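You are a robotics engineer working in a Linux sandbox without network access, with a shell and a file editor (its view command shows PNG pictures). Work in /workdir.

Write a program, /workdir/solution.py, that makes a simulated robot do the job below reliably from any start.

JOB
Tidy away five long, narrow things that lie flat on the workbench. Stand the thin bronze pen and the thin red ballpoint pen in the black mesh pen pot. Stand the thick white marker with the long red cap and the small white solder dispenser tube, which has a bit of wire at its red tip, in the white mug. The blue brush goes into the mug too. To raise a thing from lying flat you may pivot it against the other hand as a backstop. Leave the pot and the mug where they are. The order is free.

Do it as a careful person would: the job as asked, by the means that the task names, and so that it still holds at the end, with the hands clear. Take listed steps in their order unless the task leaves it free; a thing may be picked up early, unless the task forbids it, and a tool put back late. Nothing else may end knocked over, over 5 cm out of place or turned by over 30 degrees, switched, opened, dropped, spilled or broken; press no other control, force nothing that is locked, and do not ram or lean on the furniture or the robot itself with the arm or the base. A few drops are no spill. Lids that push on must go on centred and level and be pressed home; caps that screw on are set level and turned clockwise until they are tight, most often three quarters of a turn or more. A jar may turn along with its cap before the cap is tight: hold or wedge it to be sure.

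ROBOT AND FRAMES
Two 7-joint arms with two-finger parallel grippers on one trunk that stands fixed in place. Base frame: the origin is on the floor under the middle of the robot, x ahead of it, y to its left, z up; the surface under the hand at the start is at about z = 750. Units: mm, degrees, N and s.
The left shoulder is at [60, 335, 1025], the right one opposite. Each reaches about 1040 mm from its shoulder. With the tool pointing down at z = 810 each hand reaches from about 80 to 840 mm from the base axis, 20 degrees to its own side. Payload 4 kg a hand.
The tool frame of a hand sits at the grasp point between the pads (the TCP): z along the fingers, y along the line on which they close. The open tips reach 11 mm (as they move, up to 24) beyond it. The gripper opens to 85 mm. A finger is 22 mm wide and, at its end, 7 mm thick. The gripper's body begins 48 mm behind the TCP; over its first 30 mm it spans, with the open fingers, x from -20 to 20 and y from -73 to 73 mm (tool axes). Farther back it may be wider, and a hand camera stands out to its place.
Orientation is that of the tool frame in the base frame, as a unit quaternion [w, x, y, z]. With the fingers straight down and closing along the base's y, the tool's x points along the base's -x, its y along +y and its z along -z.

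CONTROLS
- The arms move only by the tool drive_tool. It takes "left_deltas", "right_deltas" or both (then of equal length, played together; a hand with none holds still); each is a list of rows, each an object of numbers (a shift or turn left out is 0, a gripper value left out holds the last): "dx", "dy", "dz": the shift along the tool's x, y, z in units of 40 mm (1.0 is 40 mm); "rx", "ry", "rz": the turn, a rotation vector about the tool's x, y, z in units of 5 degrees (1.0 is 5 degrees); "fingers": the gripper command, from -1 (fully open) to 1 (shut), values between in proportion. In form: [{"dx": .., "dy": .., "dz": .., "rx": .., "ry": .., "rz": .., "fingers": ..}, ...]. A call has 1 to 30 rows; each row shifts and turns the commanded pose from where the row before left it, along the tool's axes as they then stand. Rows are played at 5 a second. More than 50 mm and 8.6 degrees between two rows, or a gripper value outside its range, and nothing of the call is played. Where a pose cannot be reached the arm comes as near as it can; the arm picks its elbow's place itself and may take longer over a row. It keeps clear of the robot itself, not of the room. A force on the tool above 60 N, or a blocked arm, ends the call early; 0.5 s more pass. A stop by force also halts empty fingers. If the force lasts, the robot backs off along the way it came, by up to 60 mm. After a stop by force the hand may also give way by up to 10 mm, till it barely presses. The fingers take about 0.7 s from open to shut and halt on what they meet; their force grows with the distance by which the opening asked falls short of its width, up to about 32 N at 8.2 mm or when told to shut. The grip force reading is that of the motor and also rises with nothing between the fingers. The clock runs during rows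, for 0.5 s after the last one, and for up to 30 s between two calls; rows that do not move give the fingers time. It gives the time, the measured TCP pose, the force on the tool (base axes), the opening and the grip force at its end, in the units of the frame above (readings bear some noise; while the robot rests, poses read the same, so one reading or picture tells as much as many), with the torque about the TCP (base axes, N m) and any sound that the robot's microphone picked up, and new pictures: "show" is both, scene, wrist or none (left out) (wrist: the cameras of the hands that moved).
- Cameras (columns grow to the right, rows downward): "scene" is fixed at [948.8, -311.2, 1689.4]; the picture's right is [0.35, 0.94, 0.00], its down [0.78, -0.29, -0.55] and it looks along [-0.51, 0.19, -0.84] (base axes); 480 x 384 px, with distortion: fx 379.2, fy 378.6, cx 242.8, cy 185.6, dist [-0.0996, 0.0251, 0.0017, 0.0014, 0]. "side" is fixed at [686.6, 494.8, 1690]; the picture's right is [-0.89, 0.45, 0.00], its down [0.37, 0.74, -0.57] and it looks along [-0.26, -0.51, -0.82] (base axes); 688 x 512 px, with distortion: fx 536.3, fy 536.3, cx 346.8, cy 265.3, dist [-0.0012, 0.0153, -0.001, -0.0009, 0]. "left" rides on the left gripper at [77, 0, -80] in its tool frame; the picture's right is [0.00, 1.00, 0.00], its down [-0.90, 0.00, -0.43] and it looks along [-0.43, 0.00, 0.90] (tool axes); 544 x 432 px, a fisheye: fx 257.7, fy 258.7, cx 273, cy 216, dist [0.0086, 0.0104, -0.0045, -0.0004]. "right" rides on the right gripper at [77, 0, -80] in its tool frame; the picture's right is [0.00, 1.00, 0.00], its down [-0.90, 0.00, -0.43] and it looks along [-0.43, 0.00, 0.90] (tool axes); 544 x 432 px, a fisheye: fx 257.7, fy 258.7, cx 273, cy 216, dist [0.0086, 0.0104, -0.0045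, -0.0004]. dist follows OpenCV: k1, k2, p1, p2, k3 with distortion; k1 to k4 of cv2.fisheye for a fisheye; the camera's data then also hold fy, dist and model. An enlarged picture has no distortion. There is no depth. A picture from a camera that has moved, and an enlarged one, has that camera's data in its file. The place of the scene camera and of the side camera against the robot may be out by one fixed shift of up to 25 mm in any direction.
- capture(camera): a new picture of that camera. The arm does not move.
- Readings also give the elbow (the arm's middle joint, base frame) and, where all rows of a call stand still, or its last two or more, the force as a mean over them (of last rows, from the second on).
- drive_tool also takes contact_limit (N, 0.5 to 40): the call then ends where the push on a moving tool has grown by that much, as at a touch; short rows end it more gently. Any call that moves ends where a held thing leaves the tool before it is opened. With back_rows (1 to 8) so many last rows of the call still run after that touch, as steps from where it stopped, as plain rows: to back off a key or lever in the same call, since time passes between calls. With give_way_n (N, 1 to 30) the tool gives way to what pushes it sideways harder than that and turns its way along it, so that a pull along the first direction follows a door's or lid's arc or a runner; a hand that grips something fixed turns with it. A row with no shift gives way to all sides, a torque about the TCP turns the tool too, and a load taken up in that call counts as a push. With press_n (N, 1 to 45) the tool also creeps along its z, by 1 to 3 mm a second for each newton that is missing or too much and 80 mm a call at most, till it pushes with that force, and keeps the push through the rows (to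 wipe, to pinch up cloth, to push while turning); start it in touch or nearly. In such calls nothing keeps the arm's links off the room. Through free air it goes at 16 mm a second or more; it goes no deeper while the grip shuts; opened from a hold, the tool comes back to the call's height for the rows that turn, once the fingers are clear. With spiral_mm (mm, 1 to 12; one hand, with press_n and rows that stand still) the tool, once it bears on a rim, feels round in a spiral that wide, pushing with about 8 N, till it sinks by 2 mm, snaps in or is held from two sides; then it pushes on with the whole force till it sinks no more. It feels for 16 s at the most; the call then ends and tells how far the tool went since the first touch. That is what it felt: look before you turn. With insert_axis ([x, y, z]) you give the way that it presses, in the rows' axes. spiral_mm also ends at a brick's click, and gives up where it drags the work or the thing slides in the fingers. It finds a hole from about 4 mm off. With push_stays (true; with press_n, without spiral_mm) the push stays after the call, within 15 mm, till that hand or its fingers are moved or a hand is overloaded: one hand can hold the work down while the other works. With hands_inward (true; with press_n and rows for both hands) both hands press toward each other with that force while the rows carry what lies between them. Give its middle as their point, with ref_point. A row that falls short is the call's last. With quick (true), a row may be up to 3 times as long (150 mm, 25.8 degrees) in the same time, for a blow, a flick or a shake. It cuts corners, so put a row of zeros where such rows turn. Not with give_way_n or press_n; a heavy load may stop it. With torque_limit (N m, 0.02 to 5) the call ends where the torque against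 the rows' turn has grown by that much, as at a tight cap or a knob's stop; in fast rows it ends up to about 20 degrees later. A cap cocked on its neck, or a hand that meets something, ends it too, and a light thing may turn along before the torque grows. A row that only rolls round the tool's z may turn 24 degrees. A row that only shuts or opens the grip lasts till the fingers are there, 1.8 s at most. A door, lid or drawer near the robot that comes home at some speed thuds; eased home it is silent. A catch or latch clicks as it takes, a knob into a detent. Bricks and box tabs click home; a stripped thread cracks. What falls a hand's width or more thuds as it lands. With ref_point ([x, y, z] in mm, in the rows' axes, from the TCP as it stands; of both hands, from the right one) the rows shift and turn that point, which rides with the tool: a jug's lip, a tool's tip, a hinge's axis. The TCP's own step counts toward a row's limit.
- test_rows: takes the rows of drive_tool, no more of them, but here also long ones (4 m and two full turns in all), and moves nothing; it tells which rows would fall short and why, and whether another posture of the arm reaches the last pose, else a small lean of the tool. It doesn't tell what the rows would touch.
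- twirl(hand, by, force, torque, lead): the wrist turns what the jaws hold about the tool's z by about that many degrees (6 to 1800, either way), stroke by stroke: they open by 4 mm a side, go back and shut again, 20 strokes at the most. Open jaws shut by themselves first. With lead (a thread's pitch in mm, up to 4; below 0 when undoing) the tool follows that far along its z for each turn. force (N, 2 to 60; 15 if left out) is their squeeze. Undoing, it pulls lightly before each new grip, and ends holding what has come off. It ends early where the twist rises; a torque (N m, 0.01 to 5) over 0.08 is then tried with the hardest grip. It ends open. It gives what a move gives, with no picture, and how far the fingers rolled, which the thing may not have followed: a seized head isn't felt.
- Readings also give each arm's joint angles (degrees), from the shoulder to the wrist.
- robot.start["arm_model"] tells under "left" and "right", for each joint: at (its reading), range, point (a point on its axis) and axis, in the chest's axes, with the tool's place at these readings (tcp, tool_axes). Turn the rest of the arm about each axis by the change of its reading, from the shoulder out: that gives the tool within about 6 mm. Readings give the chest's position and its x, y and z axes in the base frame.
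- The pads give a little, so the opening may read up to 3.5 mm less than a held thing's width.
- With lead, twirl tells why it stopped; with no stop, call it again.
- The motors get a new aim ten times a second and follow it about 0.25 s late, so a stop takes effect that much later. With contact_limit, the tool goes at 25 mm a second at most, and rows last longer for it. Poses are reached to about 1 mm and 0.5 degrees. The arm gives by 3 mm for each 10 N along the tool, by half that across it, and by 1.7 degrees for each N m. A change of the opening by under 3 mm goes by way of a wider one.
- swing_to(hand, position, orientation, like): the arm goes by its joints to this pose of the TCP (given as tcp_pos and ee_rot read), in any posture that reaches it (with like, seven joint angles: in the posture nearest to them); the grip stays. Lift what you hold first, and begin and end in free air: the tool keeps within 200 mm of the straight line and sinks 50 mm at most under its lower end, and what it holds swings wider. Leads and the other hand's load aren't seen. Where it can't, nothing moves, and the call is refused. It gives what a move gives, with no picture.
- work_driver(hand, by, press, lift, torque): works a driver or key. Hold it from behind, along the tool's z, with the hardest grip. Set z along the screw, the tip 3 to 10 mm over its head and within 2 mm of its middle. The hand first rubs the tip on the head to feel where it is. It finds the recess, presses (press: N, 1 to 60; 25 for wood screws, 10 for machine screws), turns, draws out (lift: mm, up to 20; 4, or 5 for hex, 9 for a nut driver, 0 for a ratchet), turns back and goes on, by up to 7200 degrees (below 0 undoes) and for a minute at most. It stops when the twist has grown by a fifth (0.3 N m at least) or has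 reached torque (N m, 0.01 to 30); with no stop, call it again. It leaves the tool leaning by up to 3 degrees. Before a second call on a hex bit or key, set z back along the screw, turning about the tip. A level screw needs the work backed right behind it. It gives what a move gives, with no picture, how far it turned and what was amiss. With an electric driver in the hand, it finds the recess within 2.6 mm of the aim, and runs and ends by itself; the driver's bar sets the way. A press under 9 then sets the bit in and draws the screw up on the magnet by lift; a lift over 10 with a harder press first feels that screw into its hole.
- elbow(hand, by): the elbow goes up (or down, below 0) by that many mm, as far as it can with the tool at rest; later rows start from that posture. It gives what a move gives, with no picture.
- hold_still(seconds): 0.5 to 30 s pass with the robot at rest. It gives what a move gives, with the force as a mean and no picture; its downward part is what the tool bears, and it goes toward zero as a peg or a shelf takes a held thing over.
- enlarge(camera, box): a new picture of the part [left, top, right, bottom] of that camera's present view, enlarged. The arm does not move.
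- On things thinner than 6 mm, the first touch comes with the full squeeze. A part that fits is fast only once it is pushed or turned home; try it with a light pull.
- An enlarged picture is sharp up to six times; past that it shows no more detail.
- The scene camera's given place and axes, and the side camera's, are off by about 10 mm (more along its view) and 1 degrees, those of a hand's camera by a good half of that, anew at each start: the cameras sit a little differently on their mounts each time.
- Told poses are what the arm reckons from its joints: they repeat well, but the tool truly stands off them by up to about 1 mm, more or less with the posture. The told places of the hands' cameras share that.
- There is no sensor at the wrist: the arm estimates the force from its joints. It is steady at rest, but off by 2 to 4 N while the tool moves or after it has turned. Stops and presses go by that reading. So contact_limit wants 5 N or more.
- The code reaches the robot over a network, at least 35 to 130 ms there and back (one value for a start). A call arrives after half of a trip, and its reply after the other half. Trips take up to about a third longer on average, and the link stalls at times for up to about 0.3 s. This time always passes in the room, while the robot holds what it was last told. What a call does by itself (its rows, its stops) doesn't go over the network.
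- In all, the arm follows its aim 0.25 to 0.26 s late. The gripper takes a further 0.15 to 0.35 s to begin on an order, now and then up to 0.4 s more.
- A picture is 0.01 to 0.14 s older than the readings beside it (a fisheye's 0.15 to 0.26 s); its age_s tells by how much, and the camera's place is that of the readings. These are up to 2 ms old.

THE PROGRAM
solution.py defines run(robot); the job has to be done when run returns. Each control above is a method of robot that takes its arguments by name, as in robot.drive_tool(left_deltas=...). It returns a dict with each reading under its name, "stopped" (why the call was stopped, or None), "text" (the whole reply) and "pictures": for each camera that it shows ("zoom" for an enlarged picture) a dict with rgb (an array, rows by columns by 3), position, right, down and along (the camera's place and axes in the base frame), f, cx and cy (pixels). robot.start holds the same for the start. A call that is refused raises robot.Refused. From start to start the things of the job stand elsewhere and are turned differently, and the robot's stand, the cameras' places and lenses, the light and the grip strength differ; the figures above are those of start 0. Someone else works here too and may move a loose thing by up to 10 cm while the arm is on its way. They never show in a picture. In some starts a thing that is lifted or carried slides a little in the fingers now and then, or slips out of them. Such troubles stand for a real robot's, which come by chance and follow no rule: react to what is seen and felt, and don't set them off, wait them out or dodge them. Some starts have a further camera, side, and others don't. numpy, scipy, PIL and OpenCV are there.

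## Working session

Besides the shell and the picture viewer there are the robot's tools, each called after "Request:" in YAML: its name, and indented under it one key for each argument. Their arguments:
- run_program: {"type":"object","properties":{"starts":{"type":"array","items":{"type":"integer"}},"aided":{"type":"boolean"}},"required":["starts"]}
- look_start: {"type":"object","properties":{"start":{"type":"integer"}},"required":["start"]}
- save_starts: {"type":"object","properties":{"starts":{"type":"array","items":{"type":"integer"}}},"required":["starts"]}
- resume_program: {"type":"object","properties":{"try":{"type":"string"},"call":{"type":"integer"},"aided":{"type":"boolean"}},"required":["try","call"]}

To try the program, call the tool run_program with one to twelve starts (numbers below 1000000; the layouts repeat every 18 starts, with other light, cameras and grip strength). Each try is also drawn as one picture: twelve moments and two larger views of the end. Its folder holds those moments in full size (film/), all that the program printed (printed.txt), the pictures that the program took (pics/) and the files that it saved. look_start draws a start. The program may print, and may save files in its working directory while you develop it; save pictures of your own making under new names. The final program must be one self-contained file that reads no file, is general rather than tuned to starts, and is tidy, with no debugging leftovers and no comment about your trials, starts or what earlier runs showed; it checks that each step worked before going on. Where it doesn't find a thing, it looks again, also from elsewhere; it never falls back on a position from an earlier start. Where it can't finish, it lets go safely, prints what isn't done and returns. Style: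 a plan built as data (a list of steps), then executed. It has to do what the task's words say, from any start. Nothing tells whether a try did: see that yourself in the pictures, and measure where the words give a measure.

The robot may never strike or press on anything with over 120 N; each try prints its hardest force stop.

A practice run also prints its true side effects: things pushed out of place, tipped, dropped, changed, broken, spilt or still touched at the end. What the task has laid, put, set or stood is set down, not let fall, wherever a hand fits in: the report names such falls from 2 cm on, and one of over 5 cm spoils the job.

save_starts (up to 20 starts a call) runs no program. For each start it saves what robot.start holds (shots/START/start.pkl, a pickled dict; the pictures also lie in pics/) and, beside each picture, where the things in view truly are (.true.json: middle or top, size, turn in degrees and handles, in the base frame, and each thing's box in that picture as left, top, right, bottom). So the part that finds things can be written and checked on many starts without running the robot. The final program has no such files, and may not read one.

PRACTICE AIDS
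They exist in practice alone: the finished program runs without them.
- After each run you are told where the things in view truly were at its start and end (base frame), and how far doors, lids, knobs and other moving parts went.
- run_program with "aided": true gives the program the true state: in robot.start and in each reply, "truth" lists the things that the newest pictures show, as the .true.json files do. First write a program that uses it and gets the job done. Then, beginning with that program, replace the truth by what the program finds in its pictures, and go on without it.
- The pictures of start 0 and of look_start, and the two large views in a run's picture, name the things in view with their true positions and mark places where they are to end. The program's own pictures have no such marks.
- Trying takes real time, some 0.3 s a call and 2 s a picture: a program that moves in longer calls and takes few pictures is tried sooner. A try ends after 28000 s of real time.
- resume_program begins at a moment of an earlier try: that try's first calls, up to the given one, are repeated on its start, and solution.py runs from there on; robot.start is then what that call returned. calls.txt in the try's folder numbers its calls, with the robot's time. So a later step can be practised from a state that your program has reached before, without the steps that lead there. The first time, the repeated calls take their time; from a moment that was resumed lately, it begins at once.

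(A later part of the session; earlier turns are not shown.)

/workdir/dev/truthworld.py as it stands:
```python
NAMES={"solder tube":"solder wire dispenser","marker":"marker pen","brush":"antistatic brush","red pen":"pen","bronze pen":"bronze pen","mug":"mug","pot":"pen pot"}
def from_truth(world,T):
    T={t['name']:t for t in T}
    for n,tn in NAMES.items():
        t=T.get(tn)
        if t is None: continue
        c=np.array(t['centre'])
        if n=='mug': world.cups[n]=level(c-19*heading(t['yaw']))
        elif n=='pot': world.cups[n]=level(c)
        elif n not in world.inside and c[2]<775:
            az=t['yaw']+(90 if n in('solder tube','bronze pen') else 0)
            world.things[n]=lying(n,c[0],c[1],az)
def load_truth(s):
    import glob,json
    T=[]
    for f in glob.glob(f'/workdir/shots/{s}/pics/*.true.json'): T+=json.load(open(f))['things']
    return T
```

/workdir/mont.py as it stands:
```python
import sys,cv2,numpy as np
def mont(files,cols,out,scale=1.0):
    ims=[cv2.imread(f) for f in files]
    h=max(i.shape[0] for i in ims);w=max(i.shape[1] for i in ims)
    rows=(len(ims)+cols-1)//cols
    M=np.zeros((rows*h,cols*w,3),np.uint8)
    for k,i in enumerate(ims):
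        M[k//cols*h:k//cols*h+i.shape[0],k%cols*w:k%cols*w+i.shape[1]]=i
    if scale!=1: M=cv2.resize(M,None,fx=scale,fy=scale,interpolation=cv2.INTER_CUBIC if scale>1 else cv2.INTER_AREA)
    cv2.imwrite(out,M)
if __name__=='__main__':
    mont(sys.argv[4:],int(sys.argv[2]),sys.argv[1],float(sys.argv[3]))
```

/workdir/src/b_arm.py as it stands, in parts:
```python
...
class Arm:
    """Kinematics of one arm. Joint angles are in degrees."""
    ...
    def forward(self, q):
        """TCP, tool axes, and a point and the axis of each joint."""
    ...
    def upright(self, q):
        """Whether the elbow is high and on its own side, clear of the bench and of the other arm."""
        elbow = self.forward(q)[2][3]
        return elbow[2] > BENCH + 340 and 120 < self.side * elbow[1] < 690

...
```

```bash
cd /workdir && ls runs/007_start0 runs/007_start0/pics | head -120; cat runs/007_start0/printed.txt | head -80; ls shots/0/pics; cat shots/0/pics/*left.json
```

```text
runs/007_start0:
calls.txt
film
film.png
log.pkl
pics
printed.txt
solution.py

runs/007_start0/pics:
000_left.json
000_left.png
000_right.json
000_right.png
000_scene.json
000_scene.png
000_side.json
000_side.png
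004_right.json
004_right.png
006_right.json
006_right.png
009_right.json
009_right.png
016_left.json
016_left.png
018_left.json
018_left.png
021_left.json
021_left.png
026_left.json
026_left.png
032_left.json
032_left.png
037_left.json
037_left.png
047_left.json
047_left.png
053_left.json
053_left.png
056_left.json
056_left.png
060_left.json
060_left.png
063_left.json
063_left.png
067_left.json
067_left.png
068_zoom.json
068_zoom.png
073_left.json
073_left.png
076_right.json
076_right.png
077_scene.json
077_scene.png
080_left.json
080_left.png
083_right.json
083_right.png
084_scene.json
084_scene.png
087_left.json
087_left.png
090_right.json
090_right.png
091_scene.json
091_scene.png
094_left.json
094_left.png
097_right.json
097_right.png
098_scene.json
098_scene.png
101_left.json
101_left.png
104_right.json
104_right.png
105_scene.json
105_scene.png
108_left.json
108_left.png
111_right.json
111_right.png
112_scene.json
112_scene.png
115_left.json
115_left.png
118_right.json
118_right.png
119_scene.json
119_scene.png
122_left.json
122_left.png
125_right.json
125_right.png
126_scene.json
126_scene.png
132_left.json
132_left.png
138_left.json
138_left.png
143_left.json
143_left.png
149_left.json
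149_left.png
154_left.json
154_left.png
157_left.json
157_left.png
160_left.json
160_left.png
164_left.json
164_left.png
167_left.json
167_left.png
168_zoom.json
168_zoom.png
176_right.json
176_right.png
solder tube relay left -10 Pose(p=array([500. , 211. , 775.2]), azimuth=90.0, tilt=0)
   hover t=36.7 ([448.0, 140.0, 758.0], -90.0, 90, [747.0, 769.0])
   grip 14.8 31.3 [-0.4, 0.5, 1.2]
   relay 14.8 [-1.  0.  0.] (90, [793.0, 814.0])
   laid t=48.9 ([500.0, 210.0, 758.0], 0.0, 90, [747.0, 769.0])
solder tube left 7 52 -90
   hover t=65.6 ([500.0, 210.0, 758.0], 0.0, 90, [747.0, 769.0])
   grip 15.6 32.1 [-2.7, -0.7, -0.1]
   lifted 15.6 [0. 1. 0.] (90, [852.0, 874.0])
   over 15.6 [-0.  0. -0.] (166, [907.0, 1034.0])
   end Pose(p=array([397.8, -79.8, 843.5]), azimuth=44.999999999999986, tilt=np.float64(-24.0)) foot [  3.   5. 760.] lean 14.0
   touch stopped in row 20 (left hand): the force on the tool changed by as much as was asked; the commanded pose now lies on the row's line, as far along as the tool got [-0.8 -0.7  0.8]
   down 15.6 [ 0. -0.  0.] (166, [758.0, 885.0])
   open 23.0
   after t=87.2 ([380.0, -97.0, 819.0], 154.0, 156, [758.0, 880.0])
   top t=91.1 ([380.0, -97.0, 819.0], 154.0, 156, [758.0, 880.0])
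marker left 38 52 117
TROUBLE marker no clear way for the left hand 93.3 [Pose(p=array([ 343.1, -136.7, 1010. ]), azimuth=44.999999999999986, tilt=np.float64(0.0)), Pose(p=array([ 280., -600., 1100.]), azimuth=30.001435314953376, tilt=np.float64(0.0011417621016610183))]
   lost t=95.5 ([350.0, 340.0, 759.0], -63.0, 0, [750.0, 768.0])
   lost t=98.1 ([350.0, 340.0, 759.0], -63.0, 0, [750.0, 768.0])
marker left 38 52 117
TROUBLE marker no clear way for the left hand 98.1 [Pose(p=array([ 343.1, -136.7, 1010. ]), azimuth=44.999999999999986, tilt=np.float64(0.0)), Pose(p=array([ 280., -600., 1100.]), azimuth=30.001435314953376, tilt=np.float64(0.0011417621016610185))]
   lost t=100.3 ([350.0, 340.0, 759.0], -63.0, 0, [750.0, 768.0])
   lost t=102.0 ([350.0, 340.0, 759.0], -63.0, 0, [750.0, 768.0])
marker left 38 52 117
TROUBLE marker no clear way for the left hand 102.0 [Pose(p=array([ 343.1, -136.7, 1010. ]), azimuth=44.999999999999986, tilt=np.float64(0.0)), Pose(p=array([ 280., -600., 1100.]), azimuth=30.001435314953376, tilt=np.float64(0.0011417621016610185))]
   lost t=104.2 ([350.0, 340.0, 759.0], -63.0, 0, [750.0, 768.0])
   lost t=106.1 ([350.0, 340.0, 759.0], -63.0, 0, [750.0, 768.0])
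marker left 38 52 117
TROUBLE marker no clear way for the left hand 106.1 [Pose(p=array([ 343.1, -136.7, 1010. ]), azimuth=44.999999999999986, tilt=np.float64(0.0)), Pose(p=array([ 280., -600., 1100.]), azimuth=30.001435314953376, tilt=np.float64(0.0011417621016610185))]
   lost t=108.2 ([350.0, 340.0, 759.0], -63.0, 0, [750.0, 768.0])
   lost t=109.9 ([350.0, 340.0, 759.0], -63.0, 0, [750.0, 768.0])
brush left 44 52 179
TROUBLE brush no clear way for the left hand 109.9 [Pose(p=array([ 343.1, -136.7, 1010. ]), azimuth=44.999999999999986, tilt=np.float64(0.0)), Pose(p=array([ 280., -600., 1100.]), azimuth=30.001435314953376, tilt=np.float64(0.0011417621016610185))]
   lost t=112.2 ([360.0, 183.0, 756.0], -1.0, 7, [738.0, 773.0])
   lost t=113.8 ([360.0, 183.0, 756.0], -1.0, 7, [738.0, 773.0])
brush left 44 52 179
TROUBLE brush no clear way for the left hand 113.8 [Pose(p=array([ 343.1, -136.7, 1010. ]), azimuth=44.999999999999986, tilt=np.float64(0.0)), Pose(p=array([ 280., -600., 1100.]), azimuth=30.001435314953376, tilt=np.float64(0.0011417621016610185))]
   lost t=115.9 ([360.0, 183.0, 756.0], -1.0, 7, [738.0, 773.0])
   lost t=117.6 ([360.0, 183.0, 756.0], -1.0, 7, [738.0, 773.0])
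brush left 44 52 179
TROUBLE brush no clear way for the left hand 117.6 [Pose(p=array([ 343.1, -136.7, 1010. ]), azimuth=44.999999999999986, tilt=np.float64(0.0)), Pose(p=array([ 280., -600., 1100.]), azimuth=30.001435314953376, tilt=np.float64(0.0011417621016610185))]
   lost t=119.6 ([360.0, 183.0, 756.0], -1.0, 7, [738.0, 773.0])
   lost t=121.3 ([360.0, 183.0, 756.0], -1.0, 7, [738.0, 773.0])
brush left 44 52 179
TROUBLE brush no clear way for the left hand 121.3 [Pose(p=array([ 343.1, -136.7, 1010. ]), azimuth=44.999999999999986, tilt=np.float64(0.0)), Pose(p=array([ 280., -600., 1100.]), azimuth=30.001435314953376, tilt=np.float64(0.0011417621016610185))]
   lost t=123.2 ([360.0, 183.0, 756.0], -1.0, 7, [738.0, 773.0])
   lost t=124.9 ([360.0, 183.0, 756.0], -1.0, 7, [738.0, 773.0])
red pen relay left 0 Pose(p=array([500. , 199. , 775.2]), azimuth=-90.00000000000001, tilt=0)
   hover t=133.5 ([330.0, 65.0, 755.0], 161.0, 0, [750.0, 760.0])
   grip 12.1 31.0 [1.2, -0.5, 0.1]
   relay 11.3 [-0. -1. -1.] (12, [795.0, 808.0])
   laid t=145.7 ([498.0, 210.0, 756.0], 88.0, 72, [749.0, 763.0])
red pen left 36 52 -92
   hover t=152.9 ([498.0, 210.0, 756.0], 88.0, 72, [749.0, 763.0])
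   grip 9.4 31.7 [1.1, 0.1, 1.2]
   lifted 9.4 [ 1.  0. -1.] (73, [853.0, 869.0])
   over 9.4 [ 2. -1. -1.] (91, [905.0, 1047.0])
   end Pose(p=array([503.2,  46.2, 874.5]), azimuth=-135.0, tilt=np.float64(-38.0)) foot [  0.   0. 755.] lean 0.0
   down 9.4 [ 2. -1. -3.] (91, [756.0, 898.0])
   open 17.2
   after t=171.3 ([499.0, 44.0, 822.0], -142.0, 97, [752.0, 892.0])
   top t=175.1 ([499.0, 44.0, 822.0], -142.0, 97, [752.0, 892.0])
bronze pen right -32 44 47
   hover t=187.9 ([664.0, -430.0, 755.0], -43.0, 90, [750.0, 760.0])
   grip 10.5 32.2 [1.2, -0.1, 2.5]
   lifted 10.5 [-1. -0. -1.] (90, [855.0, 865.0])
   over 10.5 [0. 1. 0.] (1, [905.0, 1036.0])
   end Pose(p=array([518.,  60., 861.]), azimuth=180.0, tilt=np.float64(-45.99999999999999)) foot [ 22.  -0. 755.] lean 0.0
   down 10.5 [-1.  0.  1.] (1, [754.0, 885.0])
   open 17.2
   after t=208.4 ([540.0, 61.0, 819.0], 87.0, 0, [754.0, 884.0])
   top t=212.4 ([540.0, 61.0, 819.0], 87.0, 0, [754.0, 884.0])
                                                                                                                                                                                                                                                                                                                                                                                                                                                                                                                                                                                                                                                                                                                                                                                                                                                                                                                                                                                                                                                                                                                                                                                                                                                                                                                                                                                                                                                                               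                                                                                                                                                                                                                                                                                                                                                                                                                                                                                                                                                                                                                                                                                                                                                                                                                                                                                                                                                                                                                                                                                                                                                                                                                                                                                                                                                                                                                                                                                                                                                                                                                                         
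000_left.json
000_left.png
000_left.true.json
000_right.json
000_right.png
000_right.true.json
000_scene.json
000_scene.png
000_scene.true.json
000_side.json
000_side.png
000_side.true.json
{"position": [321.2, 231.9, 1250.1], "right": [-0.0002, 1.0, -0.0005], "down": [0.9027, 0.0003, 0.4302], "along": [0.4302, -0.0003, -0.9027], "f": 257.7, "cx": 273.0, "cy": 216.0, "fy": 258.7, "dist": [0.0086, 0.0104, -0.0045, -0.0004], "model": "fisheye", "age_s": 0.2}
```

View /workdir/start0/pics/000_side.png

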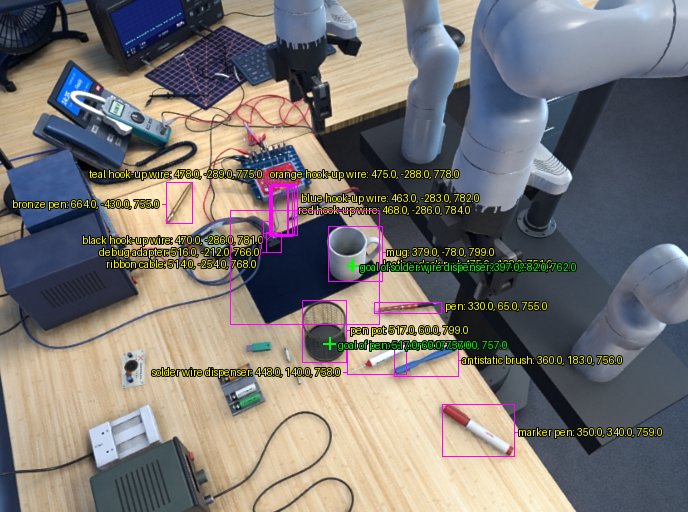

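```bash
cd /workdir && P=runs/007_start0/pics && python mont.py v/a.png 3 1 $P/004_right.png $P/006_right.png $P/009_right.png $P/016_left.png $P/018_left.png $P/021_left.png && python mont.py v/b.png 3 1 $P/026_left.png $P/047_left.png $P/053_left.png $P/056_left.png $P/060_left.png $P/063_left.png $P/067_left.png $P/068_zoom.png $P/168_zoom.png
```

```text
(no output)
```

View /workdir/v/a.png

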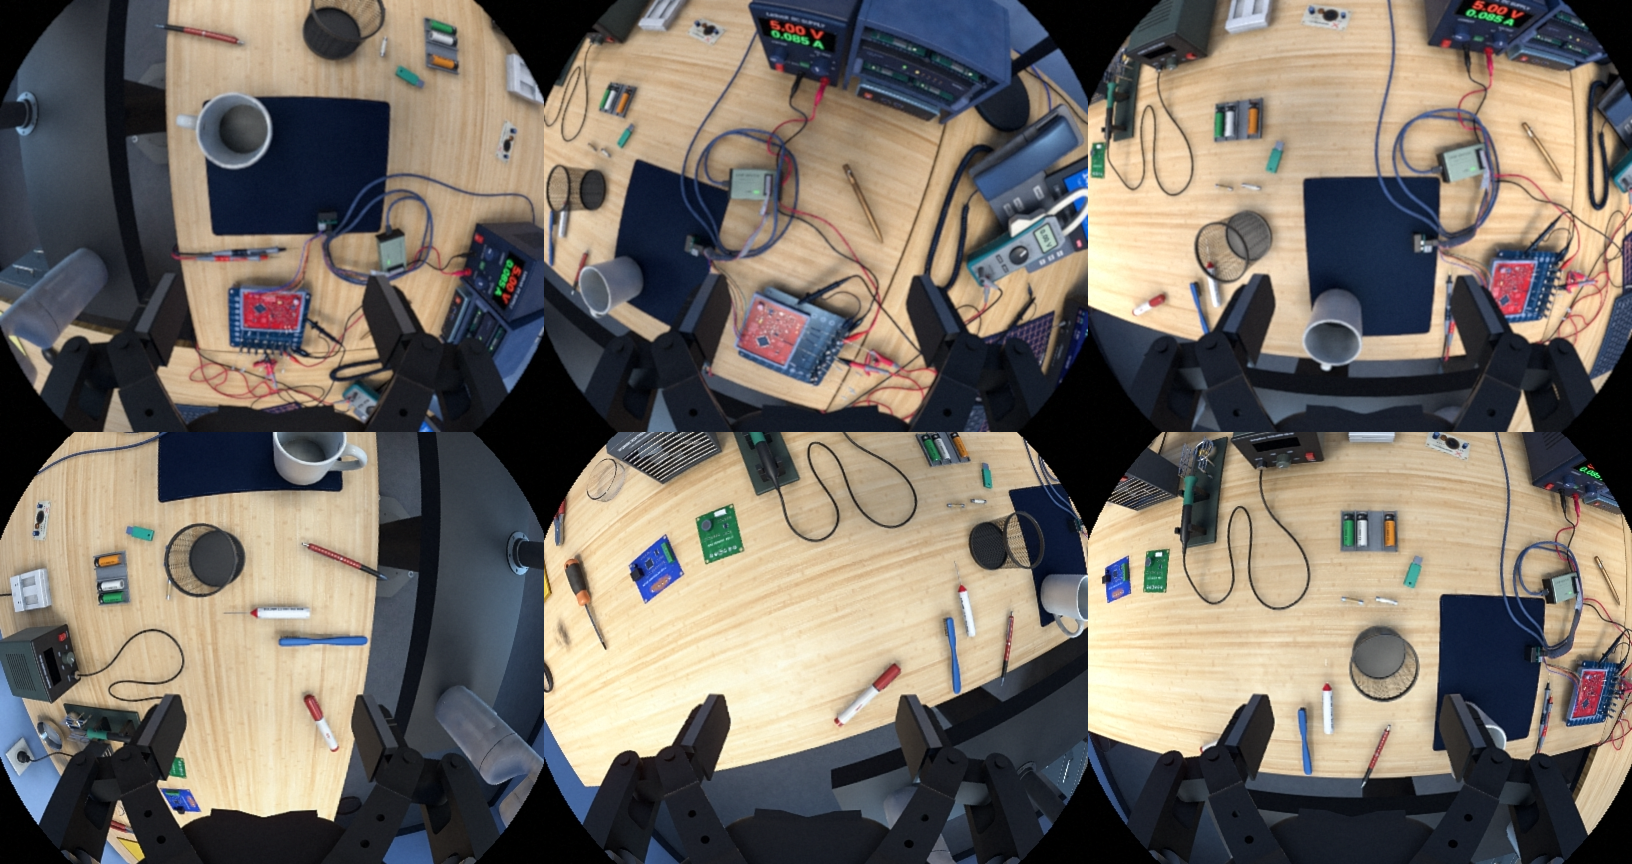

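View /workdir/v/b.png

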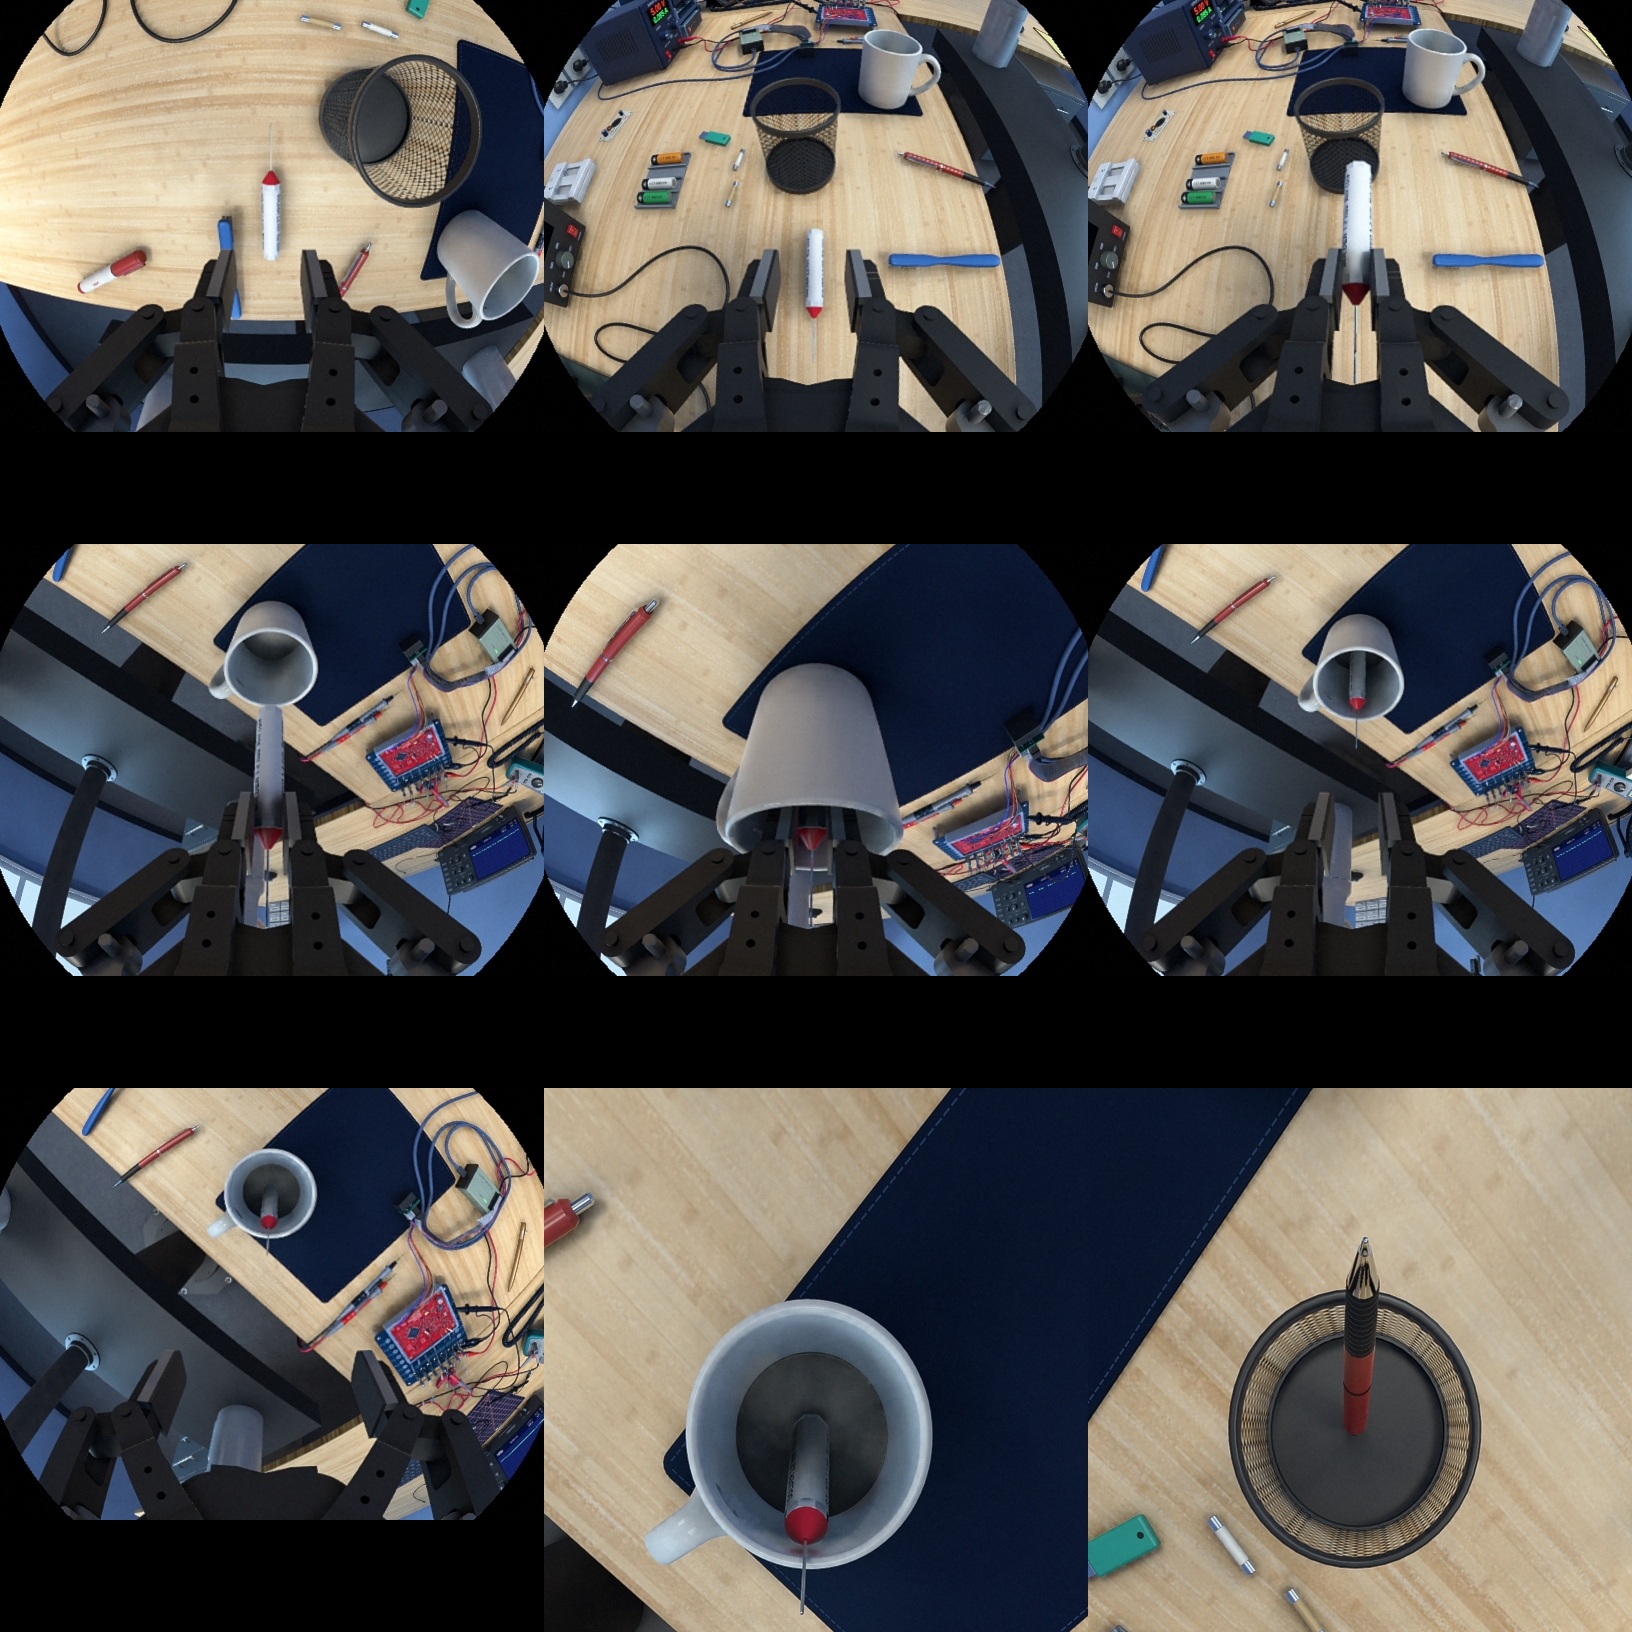

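```bash
cd /workdir && export OMP_NUM_THREADS=1 && cat > t4.py <<'E'
import pickle,time,sys
for f in ('src/a_head.py','src/b_arm.py','src/c_world.py','src/d_plan.py','src/e_hands.py','dev/truthworld.py'): exec(open(f).read())
np.set_printoptions(suppress=True,precision=0,linewidth=150)
L=pickle.load(open('runs/007_start0/log.pkl','rb'))
st=pickle.load(open('shots/0/start.pkl','rb')); A=Arm(st,'left')
for e in L:
    if e['cam']=='left' and e['tag'] in('top','trouble','over','down'):
        q=np.array(e['state']['left_joint angles']); print(e['tag'],q,A.forward(q)[2][3],A.upright(q))
print(A.limits)
E
timeout 100 python t4.py; grep -c . runs/007_start0/calls.txt; head -30 runs/007_start0/calls.txt | cut -c1-200
```

```text
over [ 44.  34.  12.  74. -30.  79. -71.] [ 235.  171. 1373.] True
down [ 42.  44.   8.  86. -34.  60. -60.] [ 281.  139. 1327.] True
top [ 68.  35.  17.  69. -10.  77. -96.] [ 158.  108. 1369.] False
trouble [ 67.  34.  17.  66. -10.  81. -97.] [ 157.  112. 1371.] False
trouble [ 67.  34.  17.  66. -10.  81. -97.] [ 157.  112. 1371.] False
trouble [ 67.  34.  17.  66. -10.  81. -97.] [ 157.  112. 1371.] False
trouble [ 67.  34.  17.  66. -10.  81. -97.] [ 157.  112. 1371.] False
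trouble [ 67.  34.  17.  66. -10.  81. -97.] [ 157.  112. 1371.] False
trouble [ 67.  34.  17.  66. -10.  81. -97.] [ 157.  112. 1371.] False
trouble [ 67.  34.  17.  66. -10.  81. -97.] [ 157.  112. 1371.] False
trouble [ 67.  34.  17.  66. -10.  81. -97.] [ 157.  112. 1371.] False
over [ 36.  36. -32.  77.  53.  89.  61.] [ 264.  191. 1365.] True
down [ 38.  47. -27.  88.  59.  75.  45.] [ 305.  148. 1314.] True
top [  3.  42. -43.  65.  28.  82.  94.] [ 340.  324. 1339.] True
[[-175.  175.]
 [-126.  126.]
 [-175.  175.]
 [   2.  145.]
 [-175.  175.]
 [-117.  117.]
 [-175.  175.]]
175
1 2.7 s swing_to
2 5.3 s swing_to
3 5.4 s capture
4 7.6 s swing_to
5 7.7 s capture
6 11.5 s swing_to
7 11.6 s capture
8 14.8 s swing_to
9 18.0 s swing_to
10 21.0 s swing_to
11 24.1 s swing_to
12 24.2 s capture
13 26.6 s swing_to
14 26.8 s capture
15 30.5 s swing_to
16 30.6 s capture
17 33.7 s swing_to
18 35.1 s drive_tool
19 36.7 s drive_tool
20 36.8 s capture
21 38.0 s drive_tool
22 39.4 s drive_tool
23 40.7 s drive_tool
24 44.1 s drive_tool
25 44.2 s capture
26 45.2 s drive_tool
27 46.4 s drive_tool
28 47.6 s drive_tool
29 48.9 s drive_tool
30 49.0 s capture
```

```bash
cd /workdir && export OMP_NUM_THREADS=1 && cat > t4.py <<'E'
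import pickle,time,sys
for f in ('src/a_head.py','src/b_arm.py','src/c_world.py','src/d_plan.py','src/e_hands.py','dev/truthworld.py'): exec(open(f).read())
L=pickle.load(open('runs/007_start0/log.pkl','rb'))
for e in L:
    if e['tag'] in('top',):
        for t in e['truth']: print(t)
        print()
print({k:v for k,v in L[-1]['pic'].items() if k!='rgb'})
print(L[-1]['state'].keys())
E
timeout 100 python t4.py; python summ.py 2>/dev/null | head -40
```

```text
{'name': 'bronze pen', 'centre': [664.0, -430.0, 755.0], 'size': [10.0, 10.0, 130.0], 'yaw': -43.0, 'tilt': 90, 'foot_top_z': [750.0, 760.0]}
{'name': 'pen pot', 'centre': [517.0, 60.0, 799.0], 'size': [80.0, 80.0, 98.0], 'yaw': 142.0, 'tilt': 0, 'foot_top_z': [750.0, 848.0]}
{'name': 'pen', 'centre': [330.0, 65.0, 755.0], 'size': [142.0, 12.0, 10.0], 'yaw': 161.0, 'tilt': 0, 'foot_top_z': [750.0, 760.0]}
{'name': 'antistatic brush', 'centre': [360.0, 183.0, 756.0], 'size': [142.0, 15.0, 20.0], 'yaw': -1.0, 'tilt': 7, 'foot_top_z': [738.0, 773.0]}
{'name': 'mug', 'centre': [379.0, -78.0, 799.0], 'size': [116.0, 78.0, 95.0], 'yaw': 167.0, 'tilt': 0, 'foot_top_z': [752.0, 847.0], 'handles': [[327.0, -67.0, 807.0]]}
{'name': 'marker pen', 'centre': [350.0, 340.0, 759.0], 'size': [135.0, 20.0, 18.0], 'yaw': -63.0, 'tilt': 0, 'foot_top_z': [750.0, 768.0]}
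{'name': 'solder wire dispenser', 'centre': [380.0, -97.0, 819.0], 'size': [16.0, 16.0, 125.0], 'yaw': 154.0, 'tilt': 156, 'foot_top_z': [758.0, 880.0]}

{'name': 'bronze pen', 'centre': [664.0, -430.0, 755.0], 'size': [10.0, 10.0, 130.0], 'yaw': -43.0, 'tilt': 90, 'foot_top_z': [750.0, 760.0]}
{'name': 'pen pot', 'centre': [517.0, 60.0, 799.0], 'size': [80.0, 80.0, 98.0], 'yaw': 142.0, 'tilt': 0, 'foot_top_z': [750.0, 848.0]}
{'name': 'pen', 'centre': [499.0, 44.0, 822.0], 'size': [142.0, 12.0, 10.0], 'yaw': -142.0, 'tilt': 97, 'foot_top_z': [752.0, 892.0]}
{'name': 'antistatic brush', 'centre': [360.0, 183.0, 756.0], 'size': [142.0, 15.0, 20.0], 'yaw': -1.0, 'tilt': 7, 'foot_top_z': [738.0, 773.0]}
{'name': 'mug', 'centre': [379.0, -78.0, 799.0], 'size': [116.0, 78.0, 95.0], 'yaw': 167.0, 'tilt': 0, 'foot_top_z': [752.0, 847.0], 'handles': [[327.0, -67.0, 807.0]]}
{'name': 'marker pen', 'centre': [350.0, 340.0, 759.0], 'size': [135.0, 20.0, 18.0], 'yaw': -63.0, 'tilt': 0, 'foot_top_z': [750.0, 768.0]}
{'name': 'solder wire dispenser', 'centre': [380.0, -97.0, 819.0], 'size': [16.0, 16.0, 125.0], 'yaw': 154.0, 'tilt': 156, 'foot_top_z': [758.0, 880.0]}

{'name': 'bronze pen', 'centre': [540.0, 61.0, 819.0], 'size': [10.0, 10.0, 130.0], 'yaw': 87.0, 'tilt': 0, 'foot_top_z': [754.0, 884.0]}
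{'name': 'pen pot', 'centre': [517.0, 60.0, 799.0], 'size': [80.0, 80.0, 98.0], 'yaw': 142.0, 'tilt': 0, 'foot_top_z': [750.0, 848.0]}
{'name': 'pen', 'centre': [512.0, 55.0, 813.0], 'size': [142.0, 12.0, 10.0], 'yaw': -140.0, 'tilt': 99, 'foot_top_z': [750.0, 875.0]}
{'name': 'antistatic brush', 'centre': [360.0, 183.0, 756.0], 'size': [142.0, 15.0, 20.0], 'yaw': -1.0, 'tilt': 7, 'foot_top_z': [738.0, 773.0]}
{'name': 'mug', 'centre': [379.0, -78.0, 799.0], 'size': [116.0, 78.0, 95.0], 'yaw': 167.0, 'tilt': 0, 'foot_top_z': [752.0, 847.0], 'handles': [[327.0, -67.0, 807.0]]}
{'name': 'marker pen', 'centre': [350.0, 340.0, 759.0], 'size': [135.0, 20.0, 18.0], 'yaw': -63.0, 'tilt': 0, 'foot_top_z': [750.0, 768.0]}
{'name': 'solder wire dispenser', 'centre': [380.0, -97.0, 819.0], 'size': [16.0, 16.0, 125.0], 'yaw': 154.0, 'tilt': 156, 'foot_top_z': [758.0, 880.0]}

{'position': array([ 517.8,   60.1, 1069.5]), 'right': array([-6.0e-04,  1.0e+00,  1.3e-03]), 'down': array([0.9036, 0.    , 0.4284]), 'along': array([ 0.4284,  0.0014, -0.9036]), 'f': 637.5, 'cx': 271.8, 'cy': 645.7, 'age_s': 0.198}
dict_keys(['stopped', 't', 'left_tcp_pos', 'left_ee_rot', 'left_wrist_force', 'left_ft_torque', 'left_opening', 'left_grasp_force', 'left_joint angles', 'left_elbow', 'right_tcp_pos', 'right_ee_rot', 'right_wrist_force', 'right_ft_torque', 'right_opening', 'right_grasp_force', 'right_joint angles', 'right_elbow', "right joints allow a turn about the tool's z of", 'chest position', 'chest axes'])
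== 0 ['scene', 'right', 'left', 'side'] [397.1, 232.1, 1168.5] [424.5, -176.7, 1117.4] [0.1, 0.1, 1024.8] [ 948.8 -311.2 1689.4]
    bronze pen [664.0, -430.0, 755.0] [10.0, 10.0, 130.0] -43.0 90 [750.0, 760.0] 
    pen pot [517.0, 60.0, 799.0] [80.0, 80.0, 98.0] 142.0 0 [750.0, 848.0] 
    pen [330.0, 65.0, 755.0] [142.0, 12.0, 10.0] 161.0 0 [750.0, 760.0] 
    antistatic brush [360.0, 183.0, 756.0] [142.0, 15.0, 20.0] -1.0 7 [738.0, 773.0] 
    mug [379.0, -78.0, 799.0] [116.0, 78.0, 95.0] 167.0 0 [752.0, 847.0] [[327.0, -67.0, 807.0]]
    marker pen [350.0, 340.0, 759.0] [135.0, 20.0, 18.0] -63.0 0 [750.0, 768.0] 
    solder wire dispenser [448.0, 140.0, 758.0] [16.0, 16.0, 125.0] -90.0 90 [747.0, 769.0] 
    debug adapter [516.0, -212.0, 766.0] [27.0, 35.0, 28.0] -180.0 0 [752.0, 780.0] 
    leather desk pad [475.0, -138.0, 751.0] [270.0, 205.0, 2.0] -179.0 0 [750.0, 752.0] 
== 1 ['scene', 'right', 'left', 'side'] [443.4, 123.0, 1113.2] [479.4, -256.4, 1072.1] [0.0, -0.0, 1024.6] [ 958.5 -629.5 1549.1]
    bronze pen [713.0, -480.0, 755.0] [10.0, 10.0, 130.0] -43.0 90 [750.0, 760.0] 
    pen pot [463.0, -15.0, 799.0] [80.0, 80.0, 98.0] 64.0 0 [750.0, 848.0] 
    pen [351.0, -26.0, 755.0] [142.0, 12.0, 10.0] 89.0 0 [750.0, 760.0] 
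    antistatic brush [479.0, 235.0, 756.0] [142.0, 15.0, 20.0] -111.0 7 [738.0, 773.0] 
    mug [517.0, -156.0, 799.0] [116.0, 78.0, 95.0] -80.0 0 [752.0, 847.0] [[526.0, -209.0, 807.0]]
    marker pen [377.0, 200.0, 759.0] [135.0, 20.0, 18.0] -57.0 0 [750.0, 768.0] 
    solder wire dispenser [498.0, 90.0, 758.0] [16.0, 16.0, 125.0] -90.0 90 [747.0, 769.0] 
    debug adapter [566.0, -263.0, 766.0] [27.0, 35.0, 28.0] 180.0 0 [752.0, 780.0] 
== 2 ['scene', 'right', 'left', 'side'] [414.7, 198.5, 1112.8] [426.2, -172.5, 1108.1] [-0.2, 0.0, 1024.6] [ 833.4 -605.5 1603.6]
    bronze pen [713.0, -430.0, 755.0] [10.0, 10.0, 130.0] -43.0 90 [750.0, 760.0] 
    pen pot [576.0, 39.0, 799.0] [80.0, 80.0, 98.0] 7.0 0 [750.0, 848.0] 
    pen [355.0, 73.0, 755.0] [142.0, 12.0, 10.0] -78.0 0 [750.0, 760.0] 
    antistatic brush [565.0, 235.0, 756.0] [142.0, 15.0, 20.0] -46.0 7 [738.0, 773.0] 
    mug [519.0, -89.0, 799.0] [116.0, 78.0, 95.0] -85.0 0 [752.0, 847.0] [[524.0, -142.0, 807.0]]
    marker pen [429.0, 255.0, 759.0] [135.0, 20.0, 18.0] 125.0 0 [750.0, 768.0] 
    solder wire dispenser [498.0, 140.0, 758.0] [16.0, 16.0, 125.0] -90.0 90 [747.0, 769.0] 
    black test probe [460.0, -267.0, 756.0] [13.0, 13.0, 138.0] -85.0 91 [748.0, 763.0] 
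    red test probe [431.0, -280.0, 756.0] [13.0, 13.0, 138.0] -87.0 91 [748.0, 763.0] 
    leather desk pad [524.0, -138.0, 751.0] [270.0, 205.0, 2.0] -179.0 0 [750.0, 752.0] 
    debug adapter [566.0, -213.0, 766.0] [27.0, 35.0, 28.0] 180.0 0 [752.0, 780.0] 
== 3 ['scene', 'right', 'left', 'side'] [403.4, 220.1, 1136.2] [441.3, -128.1, 1078.2] [0.1, 0.0, 1024.8] [ 893.  -544.6 1585.1]
    bronze pen [663.0, -430.0, 755.0] [10.0, 10.0, 130.0] -43.0 90 [750.0, 760.0] 
    pen pot [395.0, 29.0, 799.0] [80.0, 80.0, 98.0] 103.0 0 [750.0, 848.0] 
    pen [325.0, 60.0, 755.0] [142.0, 12.0, 10.0] -90.0 0 [750.0, 760.0] 
    antistatic brush [504.0, 235.0, 756.0] [142.0, 15.0, 20.0] 72.0 7 [738.0, 773.0] 
    mug [393.0, -140.0, 799.0] [116.0, 78.0, 95.0] 67.0 0 [752.0, 847.0] [[413.0, -90.0, 807.0]]
    marker pen [320.0, 290.0, 759.0] [135.0, 20.0, 18.0] -47.0 0 [750.0, 768.0] 
    solder wire dispenser [448.0, 140.0, 758.0] [16.0, 16.0, 125.0] -90.0 90 [747.0, 769.0] 
    leather desk pad [474.0, -138.0, 751.0] [270.0, 205.0, 2.0] -179.0 0 [750.0, 752.0] 
```

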